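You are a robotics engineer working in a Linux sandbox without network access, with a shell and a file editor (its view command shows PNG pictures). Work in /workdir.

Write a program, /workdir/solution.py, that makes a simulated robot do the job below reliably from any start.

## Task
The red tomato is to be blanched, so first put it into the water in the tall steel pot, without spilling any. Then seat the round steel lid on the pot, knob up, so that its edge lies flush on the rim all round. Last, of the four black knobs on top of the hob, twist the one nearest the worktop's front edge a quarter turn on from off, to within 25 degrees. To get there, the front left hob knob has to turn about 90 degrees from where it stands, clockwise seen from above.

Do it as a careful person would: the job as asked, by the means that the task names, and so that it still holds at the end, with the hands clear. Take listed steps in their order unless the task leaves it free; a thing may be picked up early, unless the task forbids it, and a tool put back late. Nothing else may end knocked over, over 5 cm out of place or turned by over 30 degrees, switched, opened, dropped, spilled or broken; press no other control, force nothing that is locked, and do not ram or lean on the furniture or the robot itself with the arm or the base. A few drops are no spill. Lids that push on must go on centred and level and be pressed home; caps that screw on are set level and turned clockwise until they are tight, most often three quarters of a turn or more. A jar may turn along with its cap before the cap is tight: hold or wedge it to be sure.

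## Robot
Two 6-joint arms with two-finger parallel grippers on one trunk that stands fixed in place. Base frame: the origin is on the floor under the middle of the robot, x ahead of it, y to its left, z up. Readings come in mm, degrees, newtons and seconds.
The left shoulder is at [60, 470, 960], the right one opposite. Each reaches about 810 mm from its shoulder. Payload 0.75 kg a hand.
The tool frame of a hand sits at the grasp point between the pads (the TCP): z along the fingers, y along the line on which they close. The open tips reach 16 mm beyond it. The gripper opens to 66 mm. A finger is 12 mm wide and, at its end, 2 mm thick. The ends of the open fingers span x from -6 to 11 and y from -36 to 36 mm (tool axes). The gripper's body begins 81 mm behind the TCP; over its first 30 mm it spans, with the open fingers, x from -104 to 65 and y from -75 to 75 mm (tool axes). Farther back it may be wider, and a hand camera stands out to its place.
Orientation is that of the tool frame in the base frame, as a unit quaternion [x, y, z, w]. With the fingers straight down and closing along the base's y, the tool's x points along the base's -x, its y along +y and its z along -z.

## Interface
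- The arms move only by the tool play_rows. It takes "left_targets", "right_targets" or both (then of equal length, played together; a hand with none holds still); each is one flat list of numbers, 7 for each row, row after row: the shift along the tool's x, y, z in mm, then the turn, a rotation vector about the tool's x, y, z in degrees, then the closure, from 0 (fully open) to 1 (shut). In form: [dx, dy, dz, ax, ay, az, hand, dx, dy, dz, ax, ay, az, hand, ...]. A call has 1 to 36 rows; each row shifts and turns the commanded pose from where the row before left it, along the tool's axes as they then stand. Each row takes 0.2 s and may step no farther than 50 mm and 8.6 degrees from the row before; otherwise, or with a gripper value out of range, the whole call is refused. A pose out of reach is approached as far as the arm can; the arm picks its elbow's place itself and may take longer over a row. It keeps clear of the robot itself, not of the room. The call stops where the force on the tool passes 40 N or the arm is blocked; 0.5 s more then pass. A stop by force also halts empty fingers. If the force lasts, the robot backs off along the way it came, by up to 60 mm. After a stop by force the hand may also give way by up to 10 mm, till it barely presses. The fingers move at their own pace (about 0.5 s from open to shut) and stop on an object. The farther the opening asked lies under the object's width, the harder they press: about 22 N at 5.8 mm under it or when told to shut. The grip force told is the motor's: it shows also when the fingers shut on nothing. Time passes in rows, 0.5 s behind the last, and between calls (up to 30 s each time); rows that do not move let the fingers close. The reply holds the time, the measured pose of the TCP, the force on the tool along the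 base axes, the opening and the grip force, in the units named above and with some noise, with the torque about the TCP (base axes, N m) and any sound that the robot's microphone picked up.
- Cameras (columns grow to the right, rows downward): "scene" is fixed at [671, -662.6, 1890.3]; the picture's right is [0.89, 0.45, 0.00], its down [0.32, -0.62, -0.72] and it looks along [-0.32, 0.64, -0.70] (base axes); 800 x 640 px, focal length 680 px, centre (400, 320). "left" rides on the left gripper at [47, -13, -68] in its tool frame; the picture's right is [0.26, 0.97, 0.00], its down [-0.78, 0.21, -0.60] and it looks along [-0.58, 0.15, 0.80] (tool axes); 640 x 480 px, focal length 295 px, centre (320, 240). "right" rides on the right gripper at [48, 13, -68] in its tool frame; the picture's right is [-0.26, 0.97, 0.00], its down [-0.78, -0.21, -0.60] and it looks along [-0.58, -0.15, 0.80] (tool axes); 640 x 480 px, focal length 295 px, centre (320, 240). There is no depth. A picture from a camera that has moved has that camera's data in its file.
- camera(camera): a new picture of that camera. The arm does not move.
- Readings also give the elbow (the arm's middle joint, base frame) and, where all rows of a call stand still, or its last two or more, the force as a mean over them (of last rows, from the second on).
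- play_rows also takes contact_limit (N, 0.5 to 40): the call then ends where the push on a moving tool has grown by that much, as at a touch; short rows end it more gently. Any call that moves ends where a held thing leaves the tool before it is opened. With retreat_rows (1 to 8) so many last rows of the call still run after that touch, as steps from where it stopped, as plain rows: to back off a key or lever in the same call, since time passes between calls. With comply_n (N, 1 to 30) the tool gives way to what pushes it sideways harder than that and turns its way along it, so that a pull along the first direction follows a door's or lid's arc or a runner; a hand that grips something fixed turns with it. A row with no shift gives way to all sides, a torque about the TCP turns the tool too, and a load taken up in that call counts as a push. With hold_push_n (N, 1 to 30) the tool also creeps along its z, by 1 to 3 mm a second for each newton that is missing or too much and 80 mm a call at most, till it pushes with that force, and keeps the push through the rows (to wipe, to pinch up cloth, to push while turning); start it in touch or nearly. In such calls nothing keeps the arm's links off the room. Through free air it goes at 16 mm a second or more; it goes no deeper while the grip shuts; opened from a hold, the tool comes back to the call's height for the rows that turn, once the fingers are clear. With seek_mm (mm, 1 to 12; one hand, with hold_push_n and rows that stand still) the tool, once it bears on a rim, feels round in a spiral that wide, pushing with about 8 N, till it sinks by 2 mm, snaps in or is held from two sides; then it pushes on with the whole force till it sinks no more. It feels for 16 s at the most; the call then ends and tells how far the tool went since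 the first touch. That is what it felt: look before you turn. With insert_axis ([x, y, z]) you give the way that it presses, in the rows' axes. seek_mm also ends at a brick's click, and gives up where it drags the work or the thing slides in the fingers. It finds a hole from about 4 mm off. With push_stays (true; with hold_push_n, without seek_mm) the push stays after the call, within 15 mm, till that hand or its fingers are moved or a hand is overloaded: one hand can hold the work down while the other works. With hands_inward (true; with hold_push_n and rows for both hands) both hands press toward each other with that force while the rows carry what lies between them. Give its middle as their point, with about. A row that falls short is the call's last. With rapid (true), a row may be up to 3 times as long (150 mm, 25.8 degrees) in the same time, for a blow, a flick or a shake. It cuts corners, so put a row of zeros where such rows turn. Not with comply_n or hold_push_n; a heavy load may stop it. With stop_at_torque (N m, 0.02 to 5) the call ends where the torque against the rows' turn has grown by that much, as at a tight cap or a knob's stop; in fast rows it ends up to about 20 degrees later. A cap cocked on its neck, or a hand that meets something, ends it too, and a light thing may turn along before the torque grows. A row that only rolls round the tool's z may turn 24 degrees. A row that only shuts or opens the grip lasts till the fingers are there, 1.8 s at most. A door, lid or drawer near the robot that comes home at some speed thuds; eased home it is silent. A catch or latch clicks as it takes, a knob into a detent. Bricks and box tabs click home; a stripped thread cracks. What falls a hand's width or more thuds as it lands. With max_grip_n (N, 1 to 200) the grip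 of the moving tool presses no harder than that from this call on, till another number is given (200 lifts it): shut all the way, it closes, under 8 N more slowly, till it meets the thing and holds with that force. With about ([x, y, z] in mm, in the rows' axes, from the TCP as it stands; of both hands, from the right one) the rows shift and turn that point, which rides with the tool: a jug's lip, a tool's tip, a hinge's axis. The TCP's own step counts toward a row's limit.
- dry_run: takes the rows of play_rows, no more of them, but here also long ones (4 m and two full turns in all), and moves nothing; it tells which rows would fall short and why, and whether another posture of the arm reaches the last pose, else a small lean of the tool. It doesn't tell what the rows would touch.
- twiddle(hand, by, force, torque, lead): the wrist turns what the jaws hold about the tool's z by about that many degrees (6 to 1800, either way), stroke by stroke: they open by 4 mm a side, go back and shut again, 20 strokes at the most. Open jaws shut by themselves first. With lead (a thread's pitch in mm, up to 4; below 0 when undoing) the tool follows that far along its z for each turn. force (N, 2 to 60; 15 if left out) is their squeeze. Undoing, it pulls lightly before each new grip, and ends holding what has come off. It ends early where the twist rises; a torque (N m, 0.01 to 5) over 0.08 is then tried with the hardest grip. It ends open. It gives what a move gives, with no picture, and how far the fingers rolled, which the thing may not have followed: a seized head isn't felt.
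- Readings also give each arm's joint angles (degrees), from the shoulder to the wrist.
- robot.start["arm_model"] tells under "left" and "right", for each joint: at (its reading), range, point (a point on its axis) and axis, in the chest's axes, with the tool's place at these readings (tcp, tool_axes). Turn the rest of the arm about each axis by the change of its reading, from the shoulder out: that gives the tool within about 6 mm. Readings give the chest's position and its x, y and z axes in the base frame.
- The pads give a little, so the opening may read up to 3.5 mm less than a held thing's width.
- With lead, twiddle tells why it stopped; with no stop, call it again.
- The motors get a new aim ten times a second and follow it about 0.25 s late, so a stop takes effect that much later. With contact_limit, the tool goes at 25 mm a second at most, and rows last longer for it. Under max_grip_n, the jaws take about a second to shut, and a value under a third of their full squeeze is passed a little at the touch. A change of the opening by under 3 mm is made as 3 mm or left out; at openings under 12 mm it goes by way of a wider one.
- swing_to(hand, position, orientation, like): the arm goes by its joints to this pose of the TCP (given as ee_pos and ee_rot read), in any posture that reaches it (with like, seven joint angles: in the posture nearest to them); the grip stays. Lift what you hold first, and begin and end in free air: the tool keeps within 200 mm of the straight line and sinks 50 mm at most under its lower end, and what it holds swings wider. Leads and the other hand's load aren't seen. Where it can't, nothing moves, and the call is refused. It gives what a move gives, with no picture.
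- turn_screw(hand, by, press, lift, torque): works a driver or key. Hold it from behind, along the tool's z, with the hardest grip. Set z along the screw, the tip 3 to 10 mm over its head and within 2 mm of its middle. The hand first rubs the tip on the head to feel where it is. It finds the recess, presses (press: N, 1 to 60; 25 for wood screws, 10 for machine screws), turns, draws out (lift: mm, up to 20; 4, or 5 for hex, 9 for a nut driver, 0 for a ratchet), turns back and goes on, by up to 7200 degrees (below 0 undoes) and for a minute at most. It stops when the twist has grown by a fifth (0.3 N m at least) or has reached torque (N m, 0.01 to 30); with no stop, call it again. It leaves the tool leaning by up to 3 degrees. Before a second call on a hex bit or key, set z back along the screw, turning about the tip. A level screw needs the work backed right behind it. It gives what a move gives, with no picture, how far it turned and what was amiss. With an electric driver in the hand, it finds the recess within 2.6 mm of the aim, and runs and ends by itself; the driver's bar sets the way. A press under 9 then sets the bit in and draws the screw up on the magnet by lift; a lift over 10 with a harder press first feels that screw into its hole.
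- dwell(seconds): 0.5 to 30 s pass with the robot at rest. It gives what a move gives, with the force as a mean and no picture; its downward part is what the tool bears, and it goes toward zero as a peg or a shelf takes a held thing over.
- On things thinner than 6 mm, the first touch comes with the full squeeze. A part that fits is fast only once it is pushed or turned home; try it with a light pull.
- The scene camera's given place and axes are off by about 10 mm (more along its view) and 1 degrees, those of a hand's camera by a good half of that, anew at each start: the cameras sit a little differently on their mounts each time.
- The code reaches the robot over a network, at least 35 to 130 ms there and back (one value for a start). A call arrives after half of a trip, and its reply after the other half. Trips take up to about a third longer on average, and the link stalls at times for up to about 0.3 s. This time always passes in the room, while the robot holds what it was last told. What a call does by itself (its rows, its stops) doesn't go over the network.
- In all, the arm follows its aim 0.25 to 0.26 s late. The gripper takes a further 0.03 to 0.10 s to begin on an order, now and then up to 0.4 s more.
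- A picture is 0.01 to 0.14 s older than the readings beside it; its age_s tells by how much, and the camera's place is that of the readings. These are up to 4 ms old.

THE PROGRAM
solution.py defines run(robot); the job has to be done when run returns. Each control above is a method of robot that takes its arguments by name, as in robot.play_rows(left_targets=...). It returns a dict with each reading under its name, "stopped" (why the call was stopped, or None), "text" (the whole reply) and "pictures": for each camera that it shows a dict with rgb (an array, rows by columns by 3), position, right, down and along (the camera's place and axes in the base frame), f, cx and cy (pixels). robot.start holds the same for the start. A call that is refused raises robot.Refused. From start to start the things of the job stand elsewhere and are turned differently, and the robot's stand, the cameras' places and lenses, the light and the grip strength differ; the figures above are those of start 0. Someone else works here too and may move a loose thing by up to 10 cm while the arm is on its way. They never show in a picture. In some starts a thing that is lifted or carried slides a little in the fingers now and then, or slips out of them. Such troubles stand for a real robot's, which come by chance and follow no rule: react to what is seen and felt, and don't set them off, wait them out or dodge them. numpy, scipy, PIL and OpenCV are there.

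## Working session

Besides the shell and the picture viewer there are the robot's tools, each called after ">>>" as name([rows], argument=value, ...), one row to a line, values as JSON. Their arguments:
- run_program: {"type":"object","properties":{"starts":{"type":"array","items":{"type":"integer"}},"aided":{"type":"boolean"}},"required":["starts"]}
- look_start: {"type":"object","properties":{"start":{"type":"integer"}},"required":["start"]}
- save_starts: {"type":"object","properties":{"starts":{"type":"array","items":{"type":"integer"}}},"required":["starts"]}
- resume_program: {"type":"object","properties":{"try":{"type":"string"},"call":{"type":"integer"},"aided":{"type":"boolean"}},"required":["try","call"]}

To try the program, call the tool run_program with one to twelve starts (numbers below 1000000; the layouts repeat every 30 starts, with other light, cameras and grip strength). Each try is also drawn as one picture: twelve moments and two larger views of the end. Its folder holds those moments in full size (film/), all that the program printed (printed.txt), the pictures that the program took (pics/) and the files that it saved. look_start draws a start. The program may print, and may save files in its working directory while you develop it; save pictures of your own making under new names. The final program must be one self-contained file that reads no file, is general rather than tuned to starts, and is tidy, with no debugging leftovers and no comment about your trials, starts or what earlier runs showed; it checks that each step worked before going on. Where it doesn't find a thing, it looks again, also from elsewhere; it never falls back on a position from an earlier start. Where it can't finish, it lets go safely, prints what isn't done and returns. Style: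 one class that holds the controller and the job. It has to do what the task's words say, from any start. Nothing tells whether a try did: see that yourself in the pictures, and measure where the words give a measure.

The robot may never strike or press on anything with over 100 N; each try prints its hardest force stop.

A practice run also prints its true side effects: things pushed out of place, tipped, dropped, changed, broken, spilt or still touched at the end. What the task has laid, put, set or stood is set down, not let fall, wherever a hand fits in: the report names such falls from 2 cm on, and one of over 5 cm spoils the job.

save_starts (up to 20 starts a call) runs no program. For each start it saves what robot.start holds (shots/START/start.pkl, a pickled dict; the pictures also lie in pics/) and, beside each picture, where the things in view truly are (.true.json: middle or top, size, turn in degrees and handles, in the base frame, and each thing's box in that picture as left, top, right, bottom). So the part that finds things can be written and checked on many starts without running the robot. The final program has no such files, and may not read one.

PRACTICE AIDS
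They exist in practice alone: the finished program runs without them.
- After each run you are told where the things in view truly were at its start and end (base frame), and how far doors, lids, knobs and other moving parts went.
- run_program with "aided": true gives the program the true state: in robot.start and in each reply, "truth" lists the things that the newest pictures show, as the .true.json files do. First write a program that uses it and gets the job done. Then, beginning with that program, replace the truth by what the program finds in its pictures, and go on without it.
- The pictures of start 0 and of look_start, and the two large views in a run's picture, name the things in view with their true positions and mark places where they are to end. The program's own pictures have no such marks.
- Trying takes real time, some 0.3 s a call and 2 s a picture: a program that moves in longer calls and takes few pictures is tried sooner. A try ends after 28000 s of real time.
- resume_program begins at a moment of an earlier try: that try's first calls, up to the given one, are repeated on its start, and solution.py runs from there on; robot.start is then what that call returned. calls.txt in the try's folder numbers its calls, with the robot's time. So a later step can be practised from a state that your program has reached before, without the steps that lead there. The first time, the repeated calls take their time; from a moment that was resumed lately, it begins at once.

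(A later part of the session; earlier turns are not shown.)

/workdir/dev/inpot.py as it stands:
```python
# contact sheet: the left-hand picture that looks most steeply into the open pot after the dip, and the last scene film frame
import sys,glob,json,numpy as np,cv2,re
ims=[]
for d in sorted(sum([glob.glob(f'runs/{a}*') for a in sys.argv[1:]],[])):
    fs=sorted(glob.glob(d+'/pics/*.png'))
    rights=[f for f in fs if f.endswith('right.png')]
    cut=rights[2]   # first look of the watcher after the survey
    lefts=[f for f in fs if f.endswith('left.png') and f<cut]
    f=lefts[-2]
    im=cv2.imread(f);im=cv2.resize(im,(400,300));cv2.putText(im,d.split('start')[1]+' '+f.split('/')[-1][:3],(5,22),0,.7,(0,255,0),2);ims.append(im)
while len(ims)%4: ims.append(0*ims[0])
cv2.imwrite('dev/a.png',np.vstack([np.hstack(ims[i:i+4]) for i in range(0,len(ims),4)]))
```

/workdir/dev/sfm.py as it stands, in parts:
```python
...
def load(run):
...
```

>>> run_program(starts=[4113,66305,27156,930217,14649,232240,45072,7813,370364,100005,26147,600348])

```text
start 4113: the program ran to its end; ended at 152 s after 82 calls; force stops 0; side effects: none; picture: runs/023_start4113/film.png
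truly, at the start (base frame, mm): tomato middle [294.0, -39.0, 955.0], turned -91.0 degrees; stock pot middle [524.0, 176.0, 1032.0], turned 24.0 degrees; stock pot lid middle [368.0, 498.0, 960.0], turned -2.0 degrees; front left hob knob middle [375.0, -218.0, 945.0], turned to 0.0 degrees (shut 0.0, open 165.0); dial middle [500.0, -400.0, 978.0], turned to 0.0 degrees (shut 0.0, open 355.0); kitchen timer middle [500.0, -400.0, 947.0], turned -90.0 degrees; lower microwave power dial middle [530.0, 730.0, 1110.0], turned to 180.0 degrees (shut 0.0, open 180.0); back left hob knob middle [437.0, -218.0, 945.0], turned to 0.0 degrees (shut 0.0, open 165.0); lower microwave timer dial middle [530.0, 730.0, 1028.0], turned to 0.0 degrees (shut 0.0, open 300.0); upper microwave timer dial middle [515.0, 759.0, 1280.0], turned to 0.0 degrees (shut 0.0, open 300.0); back right hob knob middle [499.0, -218.0, 945.0], turned to 0.0 degrees (shut 0.0, open 165.0); front right hob knob middle [561.0, -218.0, 945.0], turned to 0.0 degrees (shut 0.0, open 165.0)
truly, at the end (base frame, mm): stock pot middle [524.0, 176.0, 1032.0], turned 24.0 degrees; stock pot lid middle [523.0, 177.0, 1150.0], turned -40.0 degrees; front left hob knob middle [375.0, -218.0, 945.0], turned to 89.7 degrees (shut 0.0, open 165.0); dial middle [500.0, -400.0, 978.0], turned to 0.0 degrees (shut 0.0, open 355.0); kitchen timer middle [500.0, -400.0, 947.0], turned -90.0 degrees; upper microwave timer dial middle [515.0, 759.0, 1280.0], turned to 0.0 degrees (shut 0.0, open 300.0); lower microwave power dial middle [530.0, 730.0, 1110.0], turned to 180.0 degrees (shut 0.0, open 180.0); lower microwave timer dial middle [530.0, 730.0, 1028.0], turned to 0.0 degrees (shut 0.0, open 300.0); back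 left hob knob middle [437.0, -218.0, 945.0], turned to 0.0 degrees (shut 0.0, open 165.0); back right hob knob middle [499.0, -218.0, 945.0], turned to 0.0 degrees (shut 0.0, open 165.0)
truly, parts that move: front left hob knob turns from 0 (shut) to 165 (open) degrees: 0 at the start, 0 to 89.7 on the way, 89.7 at the end; dial turns from 0 (shut) to 355 (open) degrees: 0 at the start, 0 to 0 on the way, 0 at the end; lower microwave power dial turns from 0 (shut) to 180 (open) degrees: 180 at the start, 180 to 180 on the way, 180 at the end; back left hob knob turns from 0 (shut) to 165 (open) degrees: 0 at the start, 0 to 0 on the way, 0 at the end; lower microwave timer dial turns from 0 (shut) to 300 (open) degrees: 0 at the start, 0 to 0 on the way, 0 at the end; upper microwave timer dial turns from 0 (shut) to 300 (open) degrees: 0 at the start, 0 to 0 on the way, 0 at the end; back right hob knob turns from 0 (shut) to 165 (open) degrees: 0 at the start, 0 to 0 on the way, 0 at the end; front right hob knob turns from 0 (shut) to 165 (open) degrees: 0 at the start, 0 to 0 on the way, 0 at the end

start 66305: the program ran to its end; ended at 201 s after 119 calls; force stops 0; side effects: none; picture: runs/023_start66305/film.png
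truly, at the start (base frame, mm): tomato middle [294.0, -39.0, 955.0], turned -91.0 degrees; stock pot middle [512.0, 185.0, 1032.0], turned -84.0 degrees; stock pot lid middle [357.0, 533.0, 960.0], turned 164.0 degrees; front left hob knob middle [375.0, -218.0, 945.0], turned to 0.0 degrees (shut 0.0, open 165.0); dial middle [500.0, -400.0, 978.0], turned to 0.0 degrees (shut 0.0, open 355.0); kitchen timer middle [500.0, -400.0, 947.0], turned -90.0 degrees; lower microwave power dial middle [530.0, 730.0, 1110.0], turned to 180.0 degrees (shut 0.0, open 180.0); back left hob knob middle [437.0, -218.0, 945.0], turned to 0.0 degrees (shut 0.0, open 165.0); upper microwave timer dial middle [515.0, 759.0, 1280.0], turned to 0.0 degrees (shut 0.0, open 300.0); back right hob knob middle [499.0, -218.0, 945.0], turned to 0.0 degrees (shut 0.0, open 165.0); upper microwave power dial middle [515.0, 759.0, 1362.0], turned to 180.0 degrees (shut 0.0, open 180.0); front right hob knob middle [561.0, -218.0, 945.0], turned to 0.0 degrees (shut 0.0, open 165.0)
truly, at the end (base frame, mm): stock pot middle [512.0, 185.0, 1032.0], turned -84.0 degrees; stock pot lid middle [512.0, 186.0, 1150.0], turned 116.0 degrees; front left hob knob middle [375.0, -218.0, 945.0], turned to 89.1 degrees (shut 0.0, open 165.0); dial middle [500.0, -400.0, 978.0], turned to 0.0 degrees (shut 0.0, open 355.0); kitchen timer middle [500.0, -400.0, 947.0], turned -90.0 degrees; upper microwave timer dial middle [515.0, 759.0, 1280.0], turned to 0.0 degrees (shut 0.0, open 300.0); upper microwave power dial middle [515.0, 759.0, 1362.0], turned to 180.0 degrees (shut 0.0, open 180.0); back left hob knob middle [437.0, -218.0, 945.0], turned to 0.0 degrees (shut 0.0, open 165.0); back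 right hob knob middle [499.0, -218.0, 945.0], turned to 0.0 degrees (shut 0.0, open 165.0)
truly, parts that move: front left hob knob turns from 0 (shut) to 165 (open) degrees: 0 at the start, 0 to 89.1 on the way, 89.1 at the end; dial turns from 0 (shut) to 355 (open) degrees: 0 at the start, 0 to 0 on the way, 0 at the end; lower microwave power dial turns from 0 (shut) to 180 (open) degrees: 180 at the start, 180 to 180 on the way, 180 at the end; back left hob knob turns from 0 (shut) to 165 (open) degrees: 0 at the start, 0 to 0 on the way, 0 at the end; upper microwave timer dial turns from 0 (shut) to 300 (open) degrees: 0 at the start, 0 to 0 on the way, 0 at the end; back right hob knob turns from 0 (shut) to 165 (open) degrees: 0 at the start, 0 to 0 on the way, 0 at the end; upper microwave power dial turns from 0 (shut) to 180 (open) degrees: 180 at the start, 180 to 180 on the way, 180 at the end; front right hob knob turns from 0 (shut) to 165 (open) degrees: 0 at the start, 0 to 0 on the way, 0 at the end

start 27156: the program ran to its end; ended at 156 s after 85 calls; force stops 0; side effects: none; picture: runs/023_start27156/film.png
truly, at the start (base frame, mm): tomato middle [294.0, -39.0, 955.0], turned -91.0 degrees; stock pot middle [422.0, 208.0, 1032.0], turned -176.0 degrees; stock pot lid middle [422.0, 513.0, 960.0], turned -174.0 degrees; front left hob knob middle [375.0, -218.0, 945.0], turned to 0.0 degrees (shut 0.0, open 165.0); dial middle [500.0, -400.0, 978.0], turned to 0.0 degrees (shut 0.0, open 355.0); kitchen timer middle [500.0, -400.0, 947.0], turned -90.0 degrees; back left hob knob middle [437.0, -218.0, 945.0], turned to 0.0 degrees (shut 0.0, open 165.0); back right hob knob middle [499.0, -218.0, 945.0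], turned to 0.0 degrees (shut 0.0, open 165.0); front right hob knob middle [561.0, -218.0, 945.0], turned to 0.0 degrees (shut 0.0, open 165.0); oven function dial middle [260.0, 197.0, 836.0], turned to 0.0 degrees (shut 0.0, open 180.0)
truly, at the end (base frame, mm): stock pot middle [422.0, 208.0, 1032.0], turned -176.0 degrees; stock pot lid middle [423.0, 208.0, 1150.0], turned 140.0 degrees; front left hob knob middle [375.0, -218.0, 945.0], turned to 89.4 degrees (shut 0.0, open 165.0); dial middle [500.0, -400.0, 978.0], turned to 0.0 degrees (shut 0.0, open 355.0); kitchen timer middle [500.0, -400.0, 947.0], turned -90.0 degrees; back left hob knob middle [437.0, -218.0, 945.0], turned to 0.0 degrees (shut 0.0, open 165.0); back right hob knob middle [499.0, -218.0, 945.0], turned to 0.0 degrees (shut 0.0, open 165.0)
truly, parts that move: front left hob knob turns from 0 (shut) to 165 (open) degrees: 0 at the start, 0 to 89.4 on the way, 89.4 at the end; dial turns from 0 (shut) to 355 (open) degrees: 0 at the start, 0 to 0 on the way, 0 at the end; back left hob knob turns from 0 (shut) to 165 (open) degrees: 0 at the start, 0 to 0 on the way, 0 at the end; back right hob knob turns from 0 (shut) to 165 (open) degrees: 0 at the start, 0 to 0 on the way, 0 at the end; front right hob knob turns from 0 (shut) to 165 (open) degrees: 0 at the start, 0 to 0 on the way, 0 at the end; oven function dial turns from 0 (shut) to 180 (open) degrees: 0 at the start, 0 to 0 on the way, 0 at the end; lower microwave power dial turns from 0 (shut) to 180 (open) degrees: 180 at the start, 180 to 180 on the way, 180 at the end; upper microwave timer dial turns from 0 (shut) to 300 (open) degrees: 0 at the start, 0 to 0 on the way, 0 at the end

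start 930217: the program ran to its end; ended at 155 s after 82 calls; force stops 0; side effects: none; picture: runs/023_start930217/film.png
truly, at the start (base frame, mm): tomato middle [294.0, -39.0, 955.0], turned -91.0 degrees; stock pot middle [469.0, 200.0, 1032.0], turned -180.0 degrees; stock pot lid middle [379.0, 555.0, 960.0], turned -92.0 degrees; front left hob knob middle [375.0, -218.0, 945.0], turned to 0.0 degrees (shut 0.0, open 165.0); dial middle [500.0, -400.0, 978.0], turned to 0.0 degrees (shut 0.0, open 355.0); kitchen timer middle [500.0, -400.0, 947.0], turned -90.0 degrees; lower microwave power dial middle [530.0, 730.0, 1110.0], turned to 180.0 degrees (shut 0.0, open 180.0); back left hob knob middle [437.0, -218.0, 945.0], turned to 0.0 degrees (shut 0.0, open 165.0); lower microwave timer dial middle [530.0, 730.0, 1028.0], turned to 0.0 degrees (shut 0.0, open 300.0); upper microwave timer dial middle [515.0, 759.0, 1280.0], turned to 0.0 degrees (shut 0.0, open 300.0); back right hob knob middle [499.0, -218.0, 945.0], turned to 0.0 degrees (shut 0.0, open 165.0); upper microwave power dial middle [515.0, 759.0, 1362.0], turned to 180.0 degrees (shut 0.0, open 180.0); front right hob knob middle [561.0, -218.0, 945.0], turned to 0.0 degrees (shut 0.0, open 165.0)
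truly, at the end (base frame, mm): stock pot middle [469.0, 200.0, 1032.0], turned -180.0 degrees; stock pot lid middle [469.0, 200.0, 1150.0], turned -142.0 degrees; front left hob knob middle [375.0, -218.0, 945.0], turned to 89.5 degrees (shut 0.0, open 165.0); dial middle [500.0, -400.0, 978.0], turned to 0.0 degrees (shut 0.0, open 355.0); upper microwave timer dial middle [515.0, 759.0, 1280.0], turned to 0.0 degrees (shut 0.0, open 300.0); kitchen timer middle [500.0, -400.0, 947.0], turned -90.0 degrees; lower microwave power dial middle [530.0, 730.0, 1110.0], turned to 180.0 degrees (shut 0.0, open 180.0); upper microwave power dial middle [515.0, 759.0, 1362.0], turned to 180.0 degrees (shut 0.0, open 180.0); lower microwave timer dial middle [530.0, 730.0, 1028.0], turned to 0.0 degrees (shut 0.0, open 300.0); back left hob knob middle [437.0, -218.0, 945.0], turned to 0.0 degrees (shut 0.0, open 165.0); back right hob knob middle [499.0, -218.0, 945.0], turned to 0.0 degrees (shut 0.0, open 165.0)
truly, parts that move: front left hob knob turns from 0 (shut) to 165 (open) degrees: 0 at the start, 0 to 89.5 on the way, 89.5 at the end; dial turns from 0 (shut) to 355 (open) degrees: 0 at the start, 0 to 0 on the way, 0 at the end; lower microwave power dial turns from 0 (shut) to 180 (open) degrees: 180 at the start, 180 to 180 on the way, 180 at the end; back left hob knob turns from 0 (shut) to 165 (open) degrees: 0 at the start, 0 to 0 on the way, 0 at the end; lower microwave timer dial turns from 0 (shut) to 300 (open) degrees: 0 at the start, 0 to 0 on the way, 0 at the end; upper microwave timer dial turns from 0 (shut) to 300 (open) degrees: 0 at the start, 0 to 0 on the way, 0 at the end; back right hob knob turns from 0 (shut) to 165 (open) degrees: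 0 at the start, 0 to 0 on the way, 0 at the end; upper microwave power dial turns from 0 (shut) to 180 (open) degrees: 180 at the start, 180 to 180 on the way, 180 at the end

start 14649: the program ran to its end; ended at 159 s after 84 calls; force stops 0; side effects: none; picture: runs/023_start14649/film.png
truly, at the start (base frame, mm): tomato middle [294.0, -39.0, 955.0], turned -91.0 degrees; stock pot middle [468.0, 184.0, 1032.0], turned -16.0 degrees; stock pot lid middle [409.0, 514.0, 960.0], turned 173.0 degrees; front left hob knob middle [375.0, -218.0, 945.0], turned to 0.0 degrees (shut 0.0, open 165.0); dial middle [500.0, -400.0, 978.0], turned to 0.0 degrees (shut 0.0, open 355.0); kitchen timer middle [500.0, -400.0, 947.0], turned -90.0 degrees; back left hob knob middle [437.0, -218.0, 945.0], turned to 0.0 degrees (shut 0.0, open 165.0); back right hob knob middle [499.0, -218.0, 945.0], turned to 0.0 degrees (shut 0.0, open 165.0); front right hob knob middle [561.0, -218.0, 945.0], turned to 0.0 degrees (shut 0.0, open 165.0)
truly, at the end (base frame, mm): stock pot middle [468.0, 184.0, 1032.0], turned -16.0 degrees; stock pot lid middle [467.0, 184.0, 1150.0], turned 133.0 degrees; front left hob knob middle [375.0, -218.0, 945.0], turned to 89.3 degrees (shut 0.0, open 165.0); dial middle [500.0, -400.0, 978.0], turned to 0.0 degrees (shut 0.0, open 355.0); kitchen timer middle [500.0, -400.0, 947.0], turned -90.0 degrees; back left hob knob middle [437.0, -218.0, 945.0], turned to 0.0 degrees (shut 0.0, open 165.0); back right hob knob middle [499.0, -218.0, 945.0], turned to 0.0 degrees (shut 0.0, open 165.0)
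truly, parts that move: front left hob knob turns from 0 (shut) to 165 (open) degrees: 0 at the start, 0 to 89.3 on the way, 89.3 at the end; dial turns from 0 (shut) to 355 (open) degrees: 0 at the start, 0 to 0 on the way, 0 at the end; back left hob knob turns from 0 (shut) to 165 (open) degrees: 0 at the start, 0 to 0 on the way, 0 at the end; back right hob knob turns from 0 (shut) to 165 (open) degrees: 0 at the start, 0 to 0 on the way, 0 at the end; front right hob knob turns from 0 (shut) to 165 (open) degrees: 0 at the start, 0 to 0 on the way, 0 at the end; lower microwave power dial turns from 0 (shut) to 180 (open) degrees: 180 at the start, 180 to 180 on the way, 180 at the end; upper microwave power dial turns from 0 (shut) to 180 (open) degrees: 180 at the start, 180 to 180 on the way, 180 at the end; lower microwave timer dial turns from 0 (shut) to 300 (open) degrees: 0 at the start, 0 to 0 on the way, 0 at the end

start 232240: the program ran to its end; ended at 146 s after 81 calls; force stops 0; side effects: none; picture: runs/023_start232240/film.png
truly, at the start (base frame, mm): tomato middle [294.0, -39.0, 955.0], turned -91.0 degrees; stock pot middle [488.0, 188.0, 1032.0], turned 17.0 degrees; stock pot lid middle [375.0, 535.0, 960.0], turned -98.0 degrees; front left hob knob middle [375.0, -218.0, 945.0], turned to 0.0 degrees (shut 0.0, open 165.0); dial middle [500.0, -400.0, 978.0], turned to 0.0 degrees (shut 0.0, open 355.0); kitchen timer middle [500.0, -400.0, 947.0], turned -90.0 degrees; lower microwave power dial middle [530.0, 730.0, 1110.0], turned to 180.0 degrees (shut 0.0, open 180.0); back left hob knob middle [437.0, -218.0, 945.0], turned to 0.0 degrees (shut 0.0, open 165.0); lower microwave timer dial middle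 [530.0, 730.0, 1028.0], turned to 0.0 degrees (shut 0.0, open 300.0); back right hob knob middle [499.0, -218.0, 945.0], turned to 0.0 degrees (shut 0.0, open 165.0); front right hob knob middle [561.0, -218.0, 945.0], turned to 0.0 degrees (shut 0.0, open 165.0)
truly, at the end (base frame, mm): stock pot middle [488.0, 188.0, 1032.0], turned 17.0 degrees; stock pot lid middle [487.0, 189.0, 1150.0], turned -143.0 degrees; front left hob knob middle [375.0, -218.0, 945.0], turned to 89.4 degrees (shut 0.0, open 165.0); dial middle [500.0, -400.0, 978.0], turned to 0.0 degrees (shut 0.0, open 355.0); kitchen timer middle [500.0, -400.0, 947.0], turned -90.0 degrees; lower microwave timer dial middle [530.0, 730.0, 1028.0], turned to 0.0 degrees (shut 0.0, open 300.0); back left hob knob middle [437.0, -218.0, 945.0], turned to 0.0 degrees (shut 0.0, open 165.0); back right hob knob middle [499.0, -218.0, 945.0], turned to 0.0 degrees (shut 0.0, open 165.0)
truly, parts that move: front left hob knob turns from 0 (shut) to 165 (open) degrees: 0 at the start, 0 to 89.4 on the way, 89.4 at the end; dial turns from 0 (shut) to 355 (open) degrees: 0 at the start, 0 to 0 on the way, 0 at the end; lower microwave power dial turns from 0 (shut) to 180 (open) degrees: 180 at the start, 180 to 180 on the way, 180 at the end; back left hob knob turns from 0 (shut) to 165 (open) degrees: 0 at the start, 0 to 0 on the way, 0 at the end; lower microwave timer dial turns from 0 (shut) to 300 (open) degrees: 0 at the start, 0 to 0 on the way, 0 at the end; back right hob knob turns from 0 (shut) to 165 (open) degrees: 0 at the start, 0 to 0 on the way, 0 at the end; front right hob knob turns from 0 (shut) to 165 (open) degrees: 0 at the start, 0 to 0 on the way, 0 at the end; upper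 microwave timer dial turns from 0 (shut) to 300 (open) degrees: 0 at the start, 0 to 0 on the way, 0 at the end

start 45072: the program ran to its end; ended at 157 s after 78 calls; force stops 0; side effects: none; picture: runs/023_start45072/film.png
truly, at the start (base frame, mm): tomato middle [394.0, -39.0, 955.0], turned -91.0 degrees; stock pot middle [546.0, 183.0, 1032.0], turned 6.0 degrees; stock pot lid middle [518.0, 523.0, 960.0], turned -178.0 degrees; front left hob knob middle [475.0, -218.0, 945.0], turned to 0.0 degrees (shut 0.0, open 165.0); dial middle [600.0, -400.0, 978.0], turned to 0.0 degrees (shut 0.0, open 355.0); kitchen timer middle [600.0, -400.0, 947.0], turned -90.0 degrees; back left hob knob middle [537.0, -218.0, 945.0], turned to 0.0 degrees (shut 0.0, open 165.0); lower microwave power dial middle [630.0, 730.0, 1110.0], turned to 180.0 degrees (shut 0.0, open 180.0); oven function dial middle [360.0, 197.0, 836.0], turned to 0.0 degrees (shut 0.0, open 180.0); lower microwave timer dial middle [630.0, 730.0, 1028.0], turned to 0.0 degrees (shut 0.0, open 300.0); upper microwave timer dial middle [615.0, 759.0, 1280.0], turned to 0.0 degrees (shut 0.0, open 300.0); back right hob knob middle [599.0, -218.0, 945.0], turned to 0.0 degrees (shut 0.0, open 165.0)
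truly, at the end (base frame, mm): stock pot middle [546.0, 183.0, 1032.0], turned 6.0 degrees; stock pot lid middle [545.0, 183.0, 1150.0], turned 144.0 degrees; front left hob knob middle [475.0, -218.0, 945.0], turned to 89.1 degrees (shut 0.0, open 165.0); dial middle [600.0, -400.0, 978.0], turned to 0.0 degrees (shut 0.0, open 355.0); kitchen timer middle [600.0, -400.0, 947.0], turned -90.0 degrees; upper microwave timer dial middle [615.0, 759.0, 1280.0], turned to 0.0 degrees (shut 0.0, open 300.0); lower microwave power dial middle [630.0, 730.0, 1110.0], turned to 180.0 degrees (shut 0.0, open 180.0); upper microwave power dial middle [615.0, 759.0, 1362.0], turned to 180.0 degrees (shut 0.0, open 180.0); back left hob knob middle [537.0, -218.0, 945.0], turned to 0.0 degrees (shut 0.0, open 165.0)
truly, parts that move: front left hob knob turns from 0 (shut) to 165 (open) degrees: 0 at the start, 0 to 89.1 on the way, 89.1 at the end; dial turns from 0 (shut) to 355 (open) degrees: 0 at the start, 0 to 0 on the way, 0 at the end; back left hob knob turns from 0 (shut) to 165 (open) degrees: 0 at the start, 0 to 0 on the way, 0 at the end; lower microwave power dial turns from 0 (shut) to 180 (open) degrees: 180 at the start, 180 to 180 on the way, 180 at the end; oven function dial turns from 0 (shut) to 180 (open) degrees: 0 at the start, 0 to 0 on the way, 0 at the end; lower microwave timer dial turns from 0 (shut) to 300 (open) degrees: 0 at the start, 0 to 0 on the way, 0 at the end; upper microwave timer dial turns from 0 (shut) to 300 (open) degrees: 0 at the start, 0 to 0 on the way, 0 at the end; back right hob knob turns from 0 (shut) to 165 (open) degrees: 0 at the start, 0 to 0 on the way, 0 at the end

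start 7813: the program ran to its end; ended at 166 s after 92 calls; force stops 0; side effects: none; picture: runs/023_start7813/film.png
truly, at the start (base frame, mm): tomato middle [294.0, -39.0, 955.0], turned -91.0 degrees; stock pot middle [437.0, 177.0, 1032.0], turned 20.0 degrees; stock pot lid middle [350.0, 560.0, 960.0], turned 1.0 degrees; front left hob knob middle [375.0, -218.0, 945.0], turned to 0.0 degrees (shut 0.0, open 165.0); dial middle [500.0, -400.0, 978.0], turned to 0.0 degrees (shut 0.0, open 355.0); kitchen timer middle [500.0, -400.0, 947.0], turned -90.0 degrees; lower microwave power dial middle [530.0, 730.0, 1110.0], turned to 180.0 degrees (shut 0.0, open 180.0); back left hob knob middle [437.0, -218.0, 945.0], turned to 0.0 degrees (shut 0.0, open 165.0); lower microwave timer dial middle [530.0, 730.0, 1028.0], turned to 0.0 degrees (shut 0.0, open 300.0); upper microwave timer dial middle [515.0, 759.0, 1280.0], turned to 0.0 degrees (shut 0.0, open 300.0); back right hob knob middle [499.0, -218.0, 945.0], turned to 0.0 degrees (shut 0.0, open 165.0); upper microwave power dial middle [515.0, 759.0, 1362.0], turned to 180.0 degrees (shut 0.0, open 180.0); front right hob knob middle [561.0, -218.0, 945.0], turned to 0.0 degrees (shut 0.0, open 165.0); oven function dial middle [260.0, 197.0, 836.0], turned to 0.0 degrees (shut 0.0, open 180.0)
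truly, at the end (base frame, mm): stock pot middle [437.0, 177.0, 1032.0], turned 20.0 degrees; stock pot lid middle [436.0, 177.0, 1150.0], turned -39.0 degrees; front left hob knob middle [375.0, -218.0, 945.0], turned to 88.8 degrees (shut 0.0, open 165.0); dial middle [500.0, -400.0, 978.0], turned to 0.0 degrees (shut 0.0, open 355.0); kitchen timer middle [500.0, -400.0, 947.0], turned -90.0 degrees; upper microwave timer dial middle [515.0, 759.0, 1280.0], turned to 0.0 degrees (shut 0.0, open 300.0); lower microwave power dial middle [530.0, 730.0, 1110.0], turned to 180.0 degrees (shut 0.0, open 180.0); upper microwave power dial middle [515.0, 759.0, 1362.0], turned to 180.0 degrees (shut 0.0, open 180.0); lower microwave timer dial middle [530.0, 730.0, 1028.0], turned to 0.0 degrees (shut 0.0, open 300.0); back left hob knob middle [437.0, -218.0, 945.0], turned to 0.0 degrees (shut 0.0, open 165.0); back right hob knob middle [499.0, -218.0, 945.0], turned to 0.0 degrees (shut 0.0, open 165.0)
truly, parts that move: front left hob knob turns from 0 (shut) to 165 (open) degrees: 0 at the start, 0 to 88.8 on the way, 88.8 at the end; dial turns from 0 (shut) to 355 (open) degrees: 0 at the start, 0 to 0 on the way, 0 at the end; lower microwave power dial turns from 0 (shut) to 180 (open) degrees: 180 at the start, 180 to 180 on the way, 180 at the end; back left hob knob turns from 0 (shut) to 165 (open) degrees: 0 at the start, 0 to 0 on the way, 0 at the end; lower microwave timer dial turns from 0 (shut) to 300 (open) degrees: 0 at the start, 0 to 0 on the way, 0 at the end; upper microwave timer dial turns from 0 (shut) to 300 (open) degrees: 0 at the start, 0 to 0 on the way, 0 at the end; back right hob knob turns from 0 (shut) to 165 (open) degrees: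 0 at the start, 0 to 0 on the way, 0 at the end; upper microwave power dial turns from 0 (shut) to 180 (open) degrees: 180 at the start, 180 to 180 on the way, 180 at the end

start 370364: the program ran to its end; ended at 187 s after 100 calls; force stops 0; side effects: none; picture: runs/023_start370364/film.png
truly, at the start (base frame, mm): tomato middle [394.0, -39.0, 955.0], turned -91.0 degrees; stock pot middle [510.0, 212.0, 1032.0], turned 179.0 degrees; stock pot lid middle [542.0, 525.0, 960.0], turned -69.0 degrees; front left hob knob middle [475.0, -218.0, 945.0], turned to 0.0 degrees (shut 0.0, open 165.0); dial middle [600.0, -400.0, 978.0], turned to 0.0 degrees (shut 0.0, open 355.0); kitchen timer middle [600.0, -400.0, 947.0], turned -90.0 degrees; back left hob knob middle [537.0, -218.0, 945.0], turned to 0.0 degrees (shut 0.0, open 165.0); lower microwave power dial middle [630.0, 730.0, 1110.0], turned to 180.0 degrees (shut 0.0, open 180.0); oven function dial middle [360.0, 197.0, 836.0], turned to 0.0 degrees (shut 0.0, open 180.0); lower microwave timer dial middle [630.0, 730.0, 1028.0], turned to 0.0 degrees (shut 0.0, open 300.0); back right hob knob middle [599.0, -218.0, 945.0], turned to 0.0 degrees (shut 0.0, open 165.0)
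truly, at the end (base frame, mm): stock pot middle [510.0, 212.0, 1032.0], turned 179.0 degrees; stock pot lid middle [510.0, 211.0, 1150.0], turned -101.0 degrees; front left hob knob middle [475.0, -218.0, 945.0], turned to 89.0 degrees (shut 0.0, open 165.0); dial middle [600.0, -400.0, 978.0], turned to 0.0 degrees (shut 0.0, open 355.0); kitchen timer middle [600.0, -400.0, 947.0], turned -90.0 degrees; lower microwave power dial middle [630.0, 730.0, 1110.0], turned to 180.0 degrees (shut 0.0, open 180.0)
truly, parts that move: front left hob knob turns from 0 (shut) to 165 (open) degrees: 0 at the start, 0 to 89 on the way, 89 at the end; dial turns from 0 (shut) to 355 (open) degrees: 0 at the start, 0 to 0 on the way, 0 at the end; back left hob knob turns from 0 (shut) to 165 (open) degrees: 0 at the start, 0 to 0 on the way, 0 at the end; lower microwave power dial turns from 0 (shut) to 180 (open) degrees: 180 at the start, 180 to 180 on the way, 180 at the end; oven function dial turns from 0 (shut) to 180 (open) degrees: 0 at the start, 0 to 0 on the way, 0 at the end; lower microwave timer dial turns from 0 (shut) to 300 (open) degrees: 0 at the start, 0 to 0 on the way, 0 at the end; back right hob knob turns from 0 (shut) to 165 (open) degrees: 0 at the start, 0 to 0 on the way, 0 at the end; upper microwave timer dial turns from 0 (shut) to 300 (open) degrees: 0 at the start, 0 to 0 on the way, 0 at the end

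start 100005: the program ran to its end; ended at 185 s after 111 calls; force stops 0; side effects: none; picture: runs/023_start100005/film.png
truly, at the start (base frame, mm): tomato middle [394.0, -39.0, 955.0], turned -91.0 degrees; stock pot middle [524.0, 155.0, 1032.0], turned -176.0 degrees; stock pot lid middle [538.0, 449.0, 960.0], turned 176.0 degrees; front left hob knob middle [475.0, -218.0, 945.0], turned to 0.0 degrees (shut 0.0, open 165.0); dial middle [600.0, -400.0, 978.0], turned to 0.0 degrees (shut 0.0, open 355.0); kitchen timer middle [600.0, -400.0, 947.0], turned -90.0 degrees; back left hob knob middle [537.0, -218.0, 945.0], turned to 0.0 degrees (shut 0.0, open 165.0); lower microwave power dial middle [630.0, 730.0, 1110.0], turned to 180.0 degrees (shut 0.0, open 180.0); oven function dial middle [360.0, 197.0, 836.0], turned to 0.0 degrees (shut 0.0, open 180.0); lower microwave timer dial middle [630.0, 730.0, 1028.0], turned to 0.0 degrees (shut 0.0, open 300.0); back right hob knob middle [599.0, -218.0, 945.0], turned to 0.0 degrees (shut 0.0, open 165.0)
truly, at the end (base frame, mm): stock pot middle [524.0, 155.0, 1032.0], turned -176.0 degrees; stock pot lid middle [523.0, 157.0, 1150.0], turned 149.0 degrees; front left hob knob middle [475.0, -218.0, 945.0], turned to 89.9 degrees (shut 0.0, open 165.0); dial middle [600.0, -400.0, 978.0], turned to 0.0 degrees (shut 0.0, open 355.0); kitchen timer middle [600.0, -400.0, 947.0], turned -90.0 degrees
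truly, parts that move: front left hob knob turns from 0 (shut) to 165 (open) degrees: 0 at the start, 0 to 89.9 on the way, 89.9 at the end; dial turns from 0 (shut) to 355 (open) degrees: 0 at the start, 0 to 0 on the way, 0 at the end; back left hob knob turns from 0 (shut) to 165 (open) degrees: 0 at the start, 0 to 0 on the way, 0 at the end; lower microwave power dial turns from 0 (shut) to 180 (open) degrees: 180 at the start, 180 to 180 on the way, 180 at the end; oven function dial turns from 0 (shut) to 180 (open) degrees: 0 at the start, 0 to 0 on the way, 0 at the end; lower microwave timer dial turns from 0 (shut) to 300 (open) degrees: 0 at the start, 0 to 0 on the way, 0 at the end; back right hob knob turns from 0 (shut) to 165 (open) degrees: 0 at the start, 0 to 0 on the way, 0 at the end; upper microwave power dial turns from 0 (shut) to 180 (open) degrees: 180 at the start, 180 to 180 on the way, 180 at the end

start 26147: the program ran to its end; ended at 153 s after 77 calls; force stops 0; side effects: none; picture: runs/023_start26147/film.png
truly, at the start (base frame, mm): tomato middle [394.0, -39.0, 955.0], turned -91.0 degrees; stock pot middle [493.0, 161.0, 1032.0], turned -89.0 degrees; stock pot lid middle [483.0, 534.0, 960.0], turned 101.0 degrees; front left hob knob middle [475.0, -218.0, 945.0], turned to 0.0 degrees (shut 0.0, open 165.0); dial middle [600.0, -400.0, 978.0], turned to 0.0 degrees (shut 0.0, open 355.0); kitchen timer middle [600.0, -400.0, 947.0], turned -90.0 degrees; back left hob knob middle [537.0, -218.0, 945.0], turned to 0.0 degrees (shut 0.0, open 165.0); lower microwave power dial middle [630.0, 730.0, 1110.0], turned to 180.0 degrees (shut 0.0, open 180.0); oven function dial middle [360.0, 197.0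, 836.0], turned to 0.0 degrees (shut 0.0, open 180.0); lower microwave timer dial middle [630.0, 730.0, 1028.0], turned to 0.0 degrees (shut 0.0, open 300.0); upper microwave timer dial middle [615.0, 759.0, 1280.0], turned to 0.0 degrees (shut 0.0, open 300.0); back right hob knob middle [599.0, -218.0, 945.0], turned to 0.0 degrees (shut 0.0, open 165.0)
truly, at the end (base frame, mm): stock pot middle [493.0, 161.0, 1032.0], turned -90.0 degrees; stock pot lid middle [492.0, 161.0, 1150.0], turned 57.0 degrees; front left hob knob middle [475.0, -218.0, 945.0], turned to 89.8 degrees (shut 0.0, open 165.0); dial middle [600.0, -400.0, 978.0], turned to 0.0 degrees (shut 0.0, open 355.0); kitchen timer middle [600.0, -400.0, 947.0], turned -90.0 degrees; upper microwave timer dial middle [615.0, 759.0, 1280.0], turned to 0.0 degrees (shut 0.0, open 300.0); lower microwave power dial middle [630.0, 730.0, 1110.0], turned to 180.0 degrees (shut 0.0, open 180.0); upper microwave power dial middle [615.0, 759.0, 1362.0], turned to 180.0 degrees (shut 0.0, open 180.0)
truly, parts that move: front left hob knob turns from 0 (shut) to 165 (open) degrees: 0 at the start, 0 to 89.8 on the way, 89.8 at the end; dial turns from 0 (shut) to 355 (open) degrees: 0 at the start, 0 to 0 on the way, 0 at the end; back left hob knob turns from 0 (shut) to 165 (open) degrees: 0 at the start, 0 to 0 on the way, 0 at the end; lower microwave power dial turns from 0 (shut) to 180 (open) degrees: 180 at the start, 180 to 180 on the way, 180 at the end; oven function dial turns from 0 (shut) to 180 (open) degrees: 0 at the start, 0 to 0 on the way, 0 at the end; lower microwave timer dial turns from 0 (shut) to 300 (open) degrees: 0 at the start, 0 to 0 on the way, 0 at the end; upper microwave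 timer dial turns from 0 (shut) to 300 (open) degrees: 0 at the start, 0 to 0 on the way, 0 at the end; back right hob knob turns from 0 (shut) to 165 (open) degrees: 0 at the start, 0 to 0 on the way, 0 at the end

start 600348: the program ran to its end; ended at 162 s after 91 calls; force stops 0; side effects: none; picture: runs/023_start600348/film.png
truly, at the start (base frame, mm): tomato middle [294.0, -39.0, 955.0], turned -91.0 degrees; stock pot middle [421.0, 189.0, 1032.0], turned 4.0 degrees; stock pot lid middle [361.0, 539.0, 960.0], turned 79.0 degrees; front left hob knob middle [375.0, -218.0, 945.0], turned to 0.0 degrees (shut 0.0, open 165.0); dial middle [500.0, -400.0, 978.0], turned to 0.0 degrees (shut 0.0, open 355.0); kitchen timer middle [500.0, -400.0, 947.0], turned -90.0 degrees; lower microwave power dial middle [530.0, 730.0, 1110.0], turned to 180.0 degrees (shut 0.0, open 180.0); back left hob knob middle [437.0, -218.0, 945.0], turned to 0.0 degrees (shut 0.0, open 165.0); lower microwave timer dial middle [530.0, 730.0, 1028.0], turned to 0.0 degrees (shut 0.0, open 300.0); back right hob knob middle [499.0, -218.0, 945.0], turned to 0.0 degrees (shut 0.0, open 165.0); front right hob knob middle [561.0, -218.0, 945.0], turned to 0.0 degrees (shut 0.0, open 165.0); oven function dial middle [260.0, 197.0, 836.0], turned to 0.0 degrees (shut 0.0, open 180.0)
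truly, at the end (base frame, mm): stock pot middle [421.0, 189.0, 1032.0], turned 4.0 degrees; stock pot lid middle [420.0, 190.0, 1150.0], turned 40.0 degrees; front left hob knob middle [375.0, -218.0, 945.0], turned to 89.9 degrees (shut 0.0, open 165.0); dial middle [500.0, -400.0, 978.0], turned to 0.0 degrees (shut 0.0, open 355.0); kitchen timer middle [500.0, -400.0, 947.0], turned -90.0 degrees; lower microwave power dial middle [530.0, 730.0, 1110.0], turned to 180.0 degrees (shut 0.0, open 180.0); lower microwave timer dial middle [530.0, 730.0, 1028.0], turned to 0.0 degrees (shut 0.0, open 300.0); back left hob knob middle [437.0, -218.0, 945.0], turned to 0.0 degrees (shut 0.0, open 165.0); back right hob knob middle [499.0, -218.0, 945.0], turned to 0.0 degrees (shut 0.0, open 165.0)
truly, parts that move: front left hob knob turns from 0 (shut) to 165 (open) degrees: 0 at the start, 0 to 89.9 on the way, 89.9 at the end; dial turns from 0 (shut) to 355 (open) degrees: 0 at the start, 0 to 0 on the way, 0 at the end; lower microwave power dial turns from 0 (shut) to 180 (open) degrees: 180 at the start, 180 to 180 on the way, 180 at the end; back left hob knob turns from 0 (shut) to 165 (open) degrees: 0 at the start, 0 to 0 on the way, 0 at the end; lower microwave timer dial turns from 0 (shut) to 300 (open) degrees: 0 at the start, 0 to 0 on the way, 0 at the end; back right hob knob turns from 0 (shut) to 165 (open) degrees: 0 at the start, 0 to 0 on the way, 0 at the end; front right hob knob turns from 0 (shut) to 165 (open) degrees: 0 at the start, 0 to 0 on the way, 0 at the end; oven function dial turns from 0 (shut) to 180 (open) degrees: 0 at the start, 0 to 0 on the way, 0 at the end
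```

```bash
cd /workdir; cat runs/023_*/printed.txt | wc -c; sed -i 's/(400,300)/(280,210)/; s/%4/%6/; s/i+4/i+6/; s/len(ims),4)/len(ims),6)/' dev/inpot.py; python3 dev/inpot.py 023; cat > dev/seq.py <<'EOF'
# order of the pictures after the tomato step, with the left camera's place
import sys,glob,json
for d in sorted(sum([glob.glob(f'runs/{a}*') for a in sys.argv[1:]],[])):
    fs=sorted(glob.glob(d+'/pics/*.json'));rights=[f for f in fs if f.endswith('right.json')];o=''
    for f in fs:
        if f<=rights[3]: continue
        c=f.split('_')[-1][0]
        if c=='l':
            p=json.load(open(f))['position'];o+=' %s(%d,%d,%d)'%(f.split('/')[-1][:3].lstrip('0'),*[round(v/10) for v in p])
        else: o+=c
    print(d.split('start')[1],o)
EOF
python3 dev/seq.py 023
```

```text
0
100005  51(41,44,111) 54(42,44,103) 66(32,45,115) 69(42,44,112) 73(43,45,103)sssrsrsr 111(31,24,137)srrrr
14649  53(29,49,110) 56(31,49,105)ssrsrsr 82(33,25,134)srrrr
232240  46(25,50,111) 49(27,50,105)ssrsrsr 78(30,30,131)srrrr
26147  46(36,50,110) 49(37,50,104)ssrsrsr 73(40,29,132)srrrr
27156  46(30,49,111) 49(33,49,106) 54(24,49,117) 56(35,50,111) 59(38,51,106)ssrsrsr 83(24,34,137)srrrr
370364  49(42,50,110) 53(44,50,104) 58(49,45,122) 61(51,48,111) 64(53,48,104)sssrsrsr 98(30,21,135)srrrr
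4113  46(24,47,111) 49(26,47,103)sssrsrsr 79(37,25,133)srrrr
45072  46(40,49,110) 49(41,49,102)ssrsrsr 75(31,17,136)srrrr
600348  46(25,50,111) 49(27,50,106) 54(23,43,117) 56(31,46,111) 59(34,46,106)ssrsrsr 89(33,37,133)srrrr
66305  45(24,49,110) 48(25,50,103) 58(14,50,120) 60(24,49,111) 64(26,50,104) 74(14,48,122) 76(24,50,111) 78(26,50,104)ssrsrsrsr 121(41,29,134)srrrr
7813  46(24,51,110) 49(26,52,105) 54(17,44,122) 56(26,47,110) 59(29,46,105)ssrsrsr 92(37,33,134)srrrr
930217  46(27,51,111) 49(29,51,106)ssrsrsr 80(38,35,134)srrrr
```

View /workdir/dev/a.png

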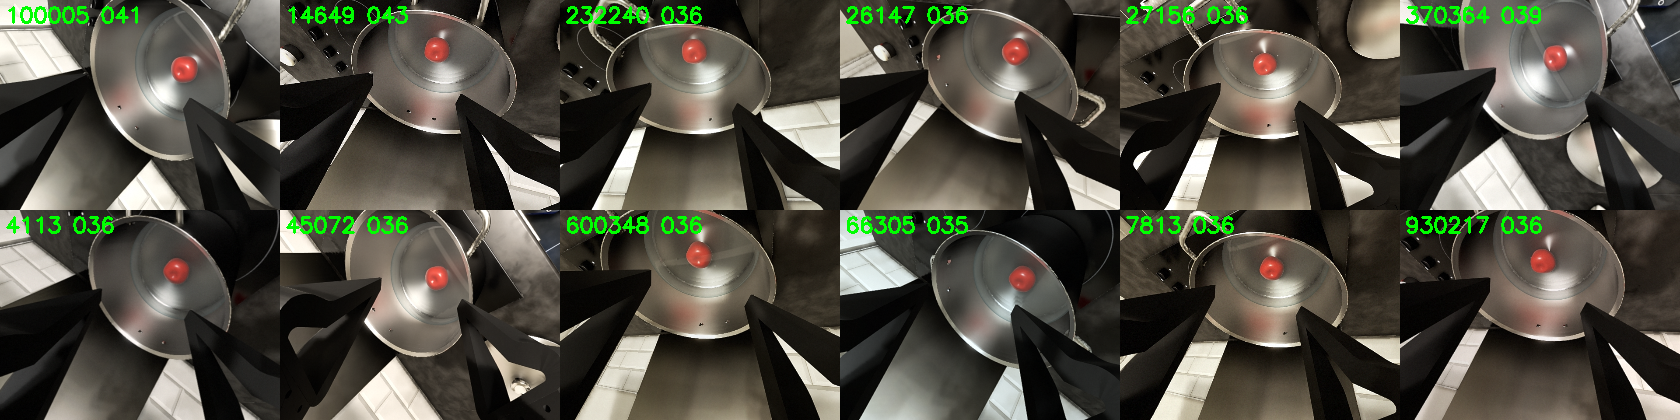

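```bash
cd /workdir && cmp solution.py dev/solution_final.py && echo same && wc -l solution.py && python3 dev/seq.py 023 && ls runs/023_start100005 runs/023_start100005/pics | head -80
```

```text
same
1339 solution.py
100005  51(41,44,111) 54(42,44,103) 66(32,45,115) 69(42,44,112) 73(43,45,103)sssrsrsr 111(31,24,137)srrrr
14649  53(29,49,110) 56(31,49,105)ssrsrsr 82(33,25,134)srrrr
232240  46(25,50,111) 49(27,50,105)ssrsrsr 78(30,30,131)srrrr
26147  46(36,50,110) 49(37,50,104)ssrsrsr 73(40,29,132)srrrr
27156  46(30,49,111) 49(33,49,106) 54(24,49,117) 56(35,50,111) 59(38,51,106)ssrsrsr 83(24,34,137)srrrr
370364  49(42,50,110) 53(44,50,104) 58(49,45,122) 61(51,48,111) 64(53,48,104)sssrsrsr 98(30,21,135)srrrr
4113  46(24,47,111) 49(26,47,103)sssrsrsr 79(37,25,133)srrrr
45072  46(40,49,110) 49(41,49,102)ssrsrsr 75(31,17,136)srrrr
600348  46(25,50,111) 49(27,50,106) 54(23,43,117) 56(31,46,111) 59(34,46,106)ssrsrsr 89(33,37,133)srrrr
66305  45(24,49,110) 48(25,50,103) 58(14,50,120) 60(24,49,111) 64(26,50,104) 74(14,48,122) 76(24,50,111) 78(26,50,104)ssrsrsrsr 121(41,29,134)srrrr
7813  46(24,51,110) 49(26,52,105) 54(17,44,122) 56(26,47,110) 59(29,46,105)ssrsrsr 92(37,33,134)srrrr
930217  46(27,51,111) 49(29,51,106)ssrsrsr 80(38,35,134)srrrr
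runs/023_start100005:
calls.txt
film
film.png
pics
printed.txt
solution.py

runs/023_start100005/pics:
000_left.json
000_left.png
000_right.json
000_right.png
000_scene.json
000_scene.png
002_left.json
002_left.png
005_right.json
005_right.png
007_left.json
007_left.png
010_left.json
010_left.png
013_left.json
013_left.png
015_left.json
015_left.png
018_left.json
018_left.png
021_left.json
021_left.png
032_scene.json
032_scene.png
033_left.json
033_left.png
039_scene.json
039_scene.png
041_left.json
041_left.png
044_left.json
044_left.png
046_right.json
046_right.png
049_right.json
049_right.png
051_left.json
051_left.png
054_left.json
054_left.png
066_left.json
066_left.png
069_left.json
069_left.png
073_left.json
073_left.png
074_scene.json
074_scene.png
080_scene.json
080_scene.png
083_scene.json
083_scene.png
084_right.json
084_right.png
091_scene.json
091_scene.png
092_right.json
092_right.png
100_scene.json
100_scene.png
101_right.json
101_right.png
111_left.json
111_left.png
112_scene.json
112_scene.png
113_right.json
113_right.png
117_right.json
117_right.png
120_right.json
```

```bash
cd /workdir && cat runs/023_start100005/calls.txt | cut -c1-200 | head -150
```

```text
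1 4.2 s swing_to
2 4.3 s camera
3 6.5 s swing_to
4 6.6 s camera
5 11.2 s play_rows
6 11.3 s camera
7 14.8 s play_rows
8 14.8 s camera
9 20.8 s play_rows
10 20.9 s camera
11 23.7 s play_rows
12 23.8 s camera
13 27.8 s play_rows
14 27.9 s camera
15 30.1 s play_rows
16 31.0 s play_rows
17 31.1 s camera
18 33.1 s play_rows
19 34.0 s play_rows
20 35.0 s play_rows
21 36.0 s play_rows
22 37.8 s play_rows
23 39.9 s play_rows
24 46.5 s play_rows
25 46.6 s camera
26 47.1 s camera
27 53.2 s play_rows
28 54.4 s play_rows
29 58.4 s play_rows
30 58.4 s camera
31 62.8 s play_rows
32 62.9 s camera
33 66.3 s play_rows
34 66.4 s camera
35 70.1 s play_rows
36 70.2 s camera
37 74.0 s play_rows
38 74.1 s camera
39 77.4 s play_rows
40 77.4 s camera
41 80.3 s play_rows
42 80.5 s camera
43 82.8 s play_rows
44 83.7 s play_rows
45 84.7 s play_rows
46 86.3 s play_rows
47 87.2 s play_rows
48 89.7 s play_rows
49 90.6 s play_rows
50 92.2 s play_rows
51 94.5 s play_rows
52 94.5 s camera
53 97.2 s play_rows
54 97.2 s camera
55 100.0 s play_rows
56 101.0 s play_rows
57 102.0 s play_rows
58 102.0 s camera
59 103.0 s camera
60 105.4 s play_rows
61 106.8 s play_rows
62 107.8 s play_rows
63 109.9 s play_rows
64 110.0 s camera
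65 117.4 s play_rows
66 117.5 s camera
67 118.1 s camera
68 120.4 s play_rows
69 121.4 s play_rows
70 122.3 s play_rows
71 123.3 s play_rows
72 124.3 s play_rows
73 124.4 s camera
74 125.3 s camera
75 127.8 s play_rows
76 128.7 s play_rows
77 129.7 s play_rows
78 130.7 s play_rows
79 131.6 s play_rows
80 132.6 s play_rows
81 132.6 s camera
82 133.2 s camera
83 134.6 s play_rows
84 135.5 s play_rows
85 136.5 s play_rows
86 137.5 s play_rows
87 138.4 s play_rows
88 139.8 s play_rows
89 141.8 s play_rows
90 147.0 s play_rows
91 147.1 s camera
92 147.5 s camera
93 148.0 s camera
94 152.1 s play_rows
95 156.1 s play_rows
96 156.2 s camera
97 157.9 s play_rows
98 161.3 s play_rows
99 161.3 s camera
100 163.7 s play_rows
101 164.6 s play_rows
102 165.6 s play_rows
103 167.0 s play_rows
104 171.1 s play_rows
105 172.5 s play_rows
106 174.5 s play_rows
107 175.8 s play_rows
108 179.7 s play_rows
109 179.7 s camera
110 181.4 s play_rows
111 185.4 s play_rows
```

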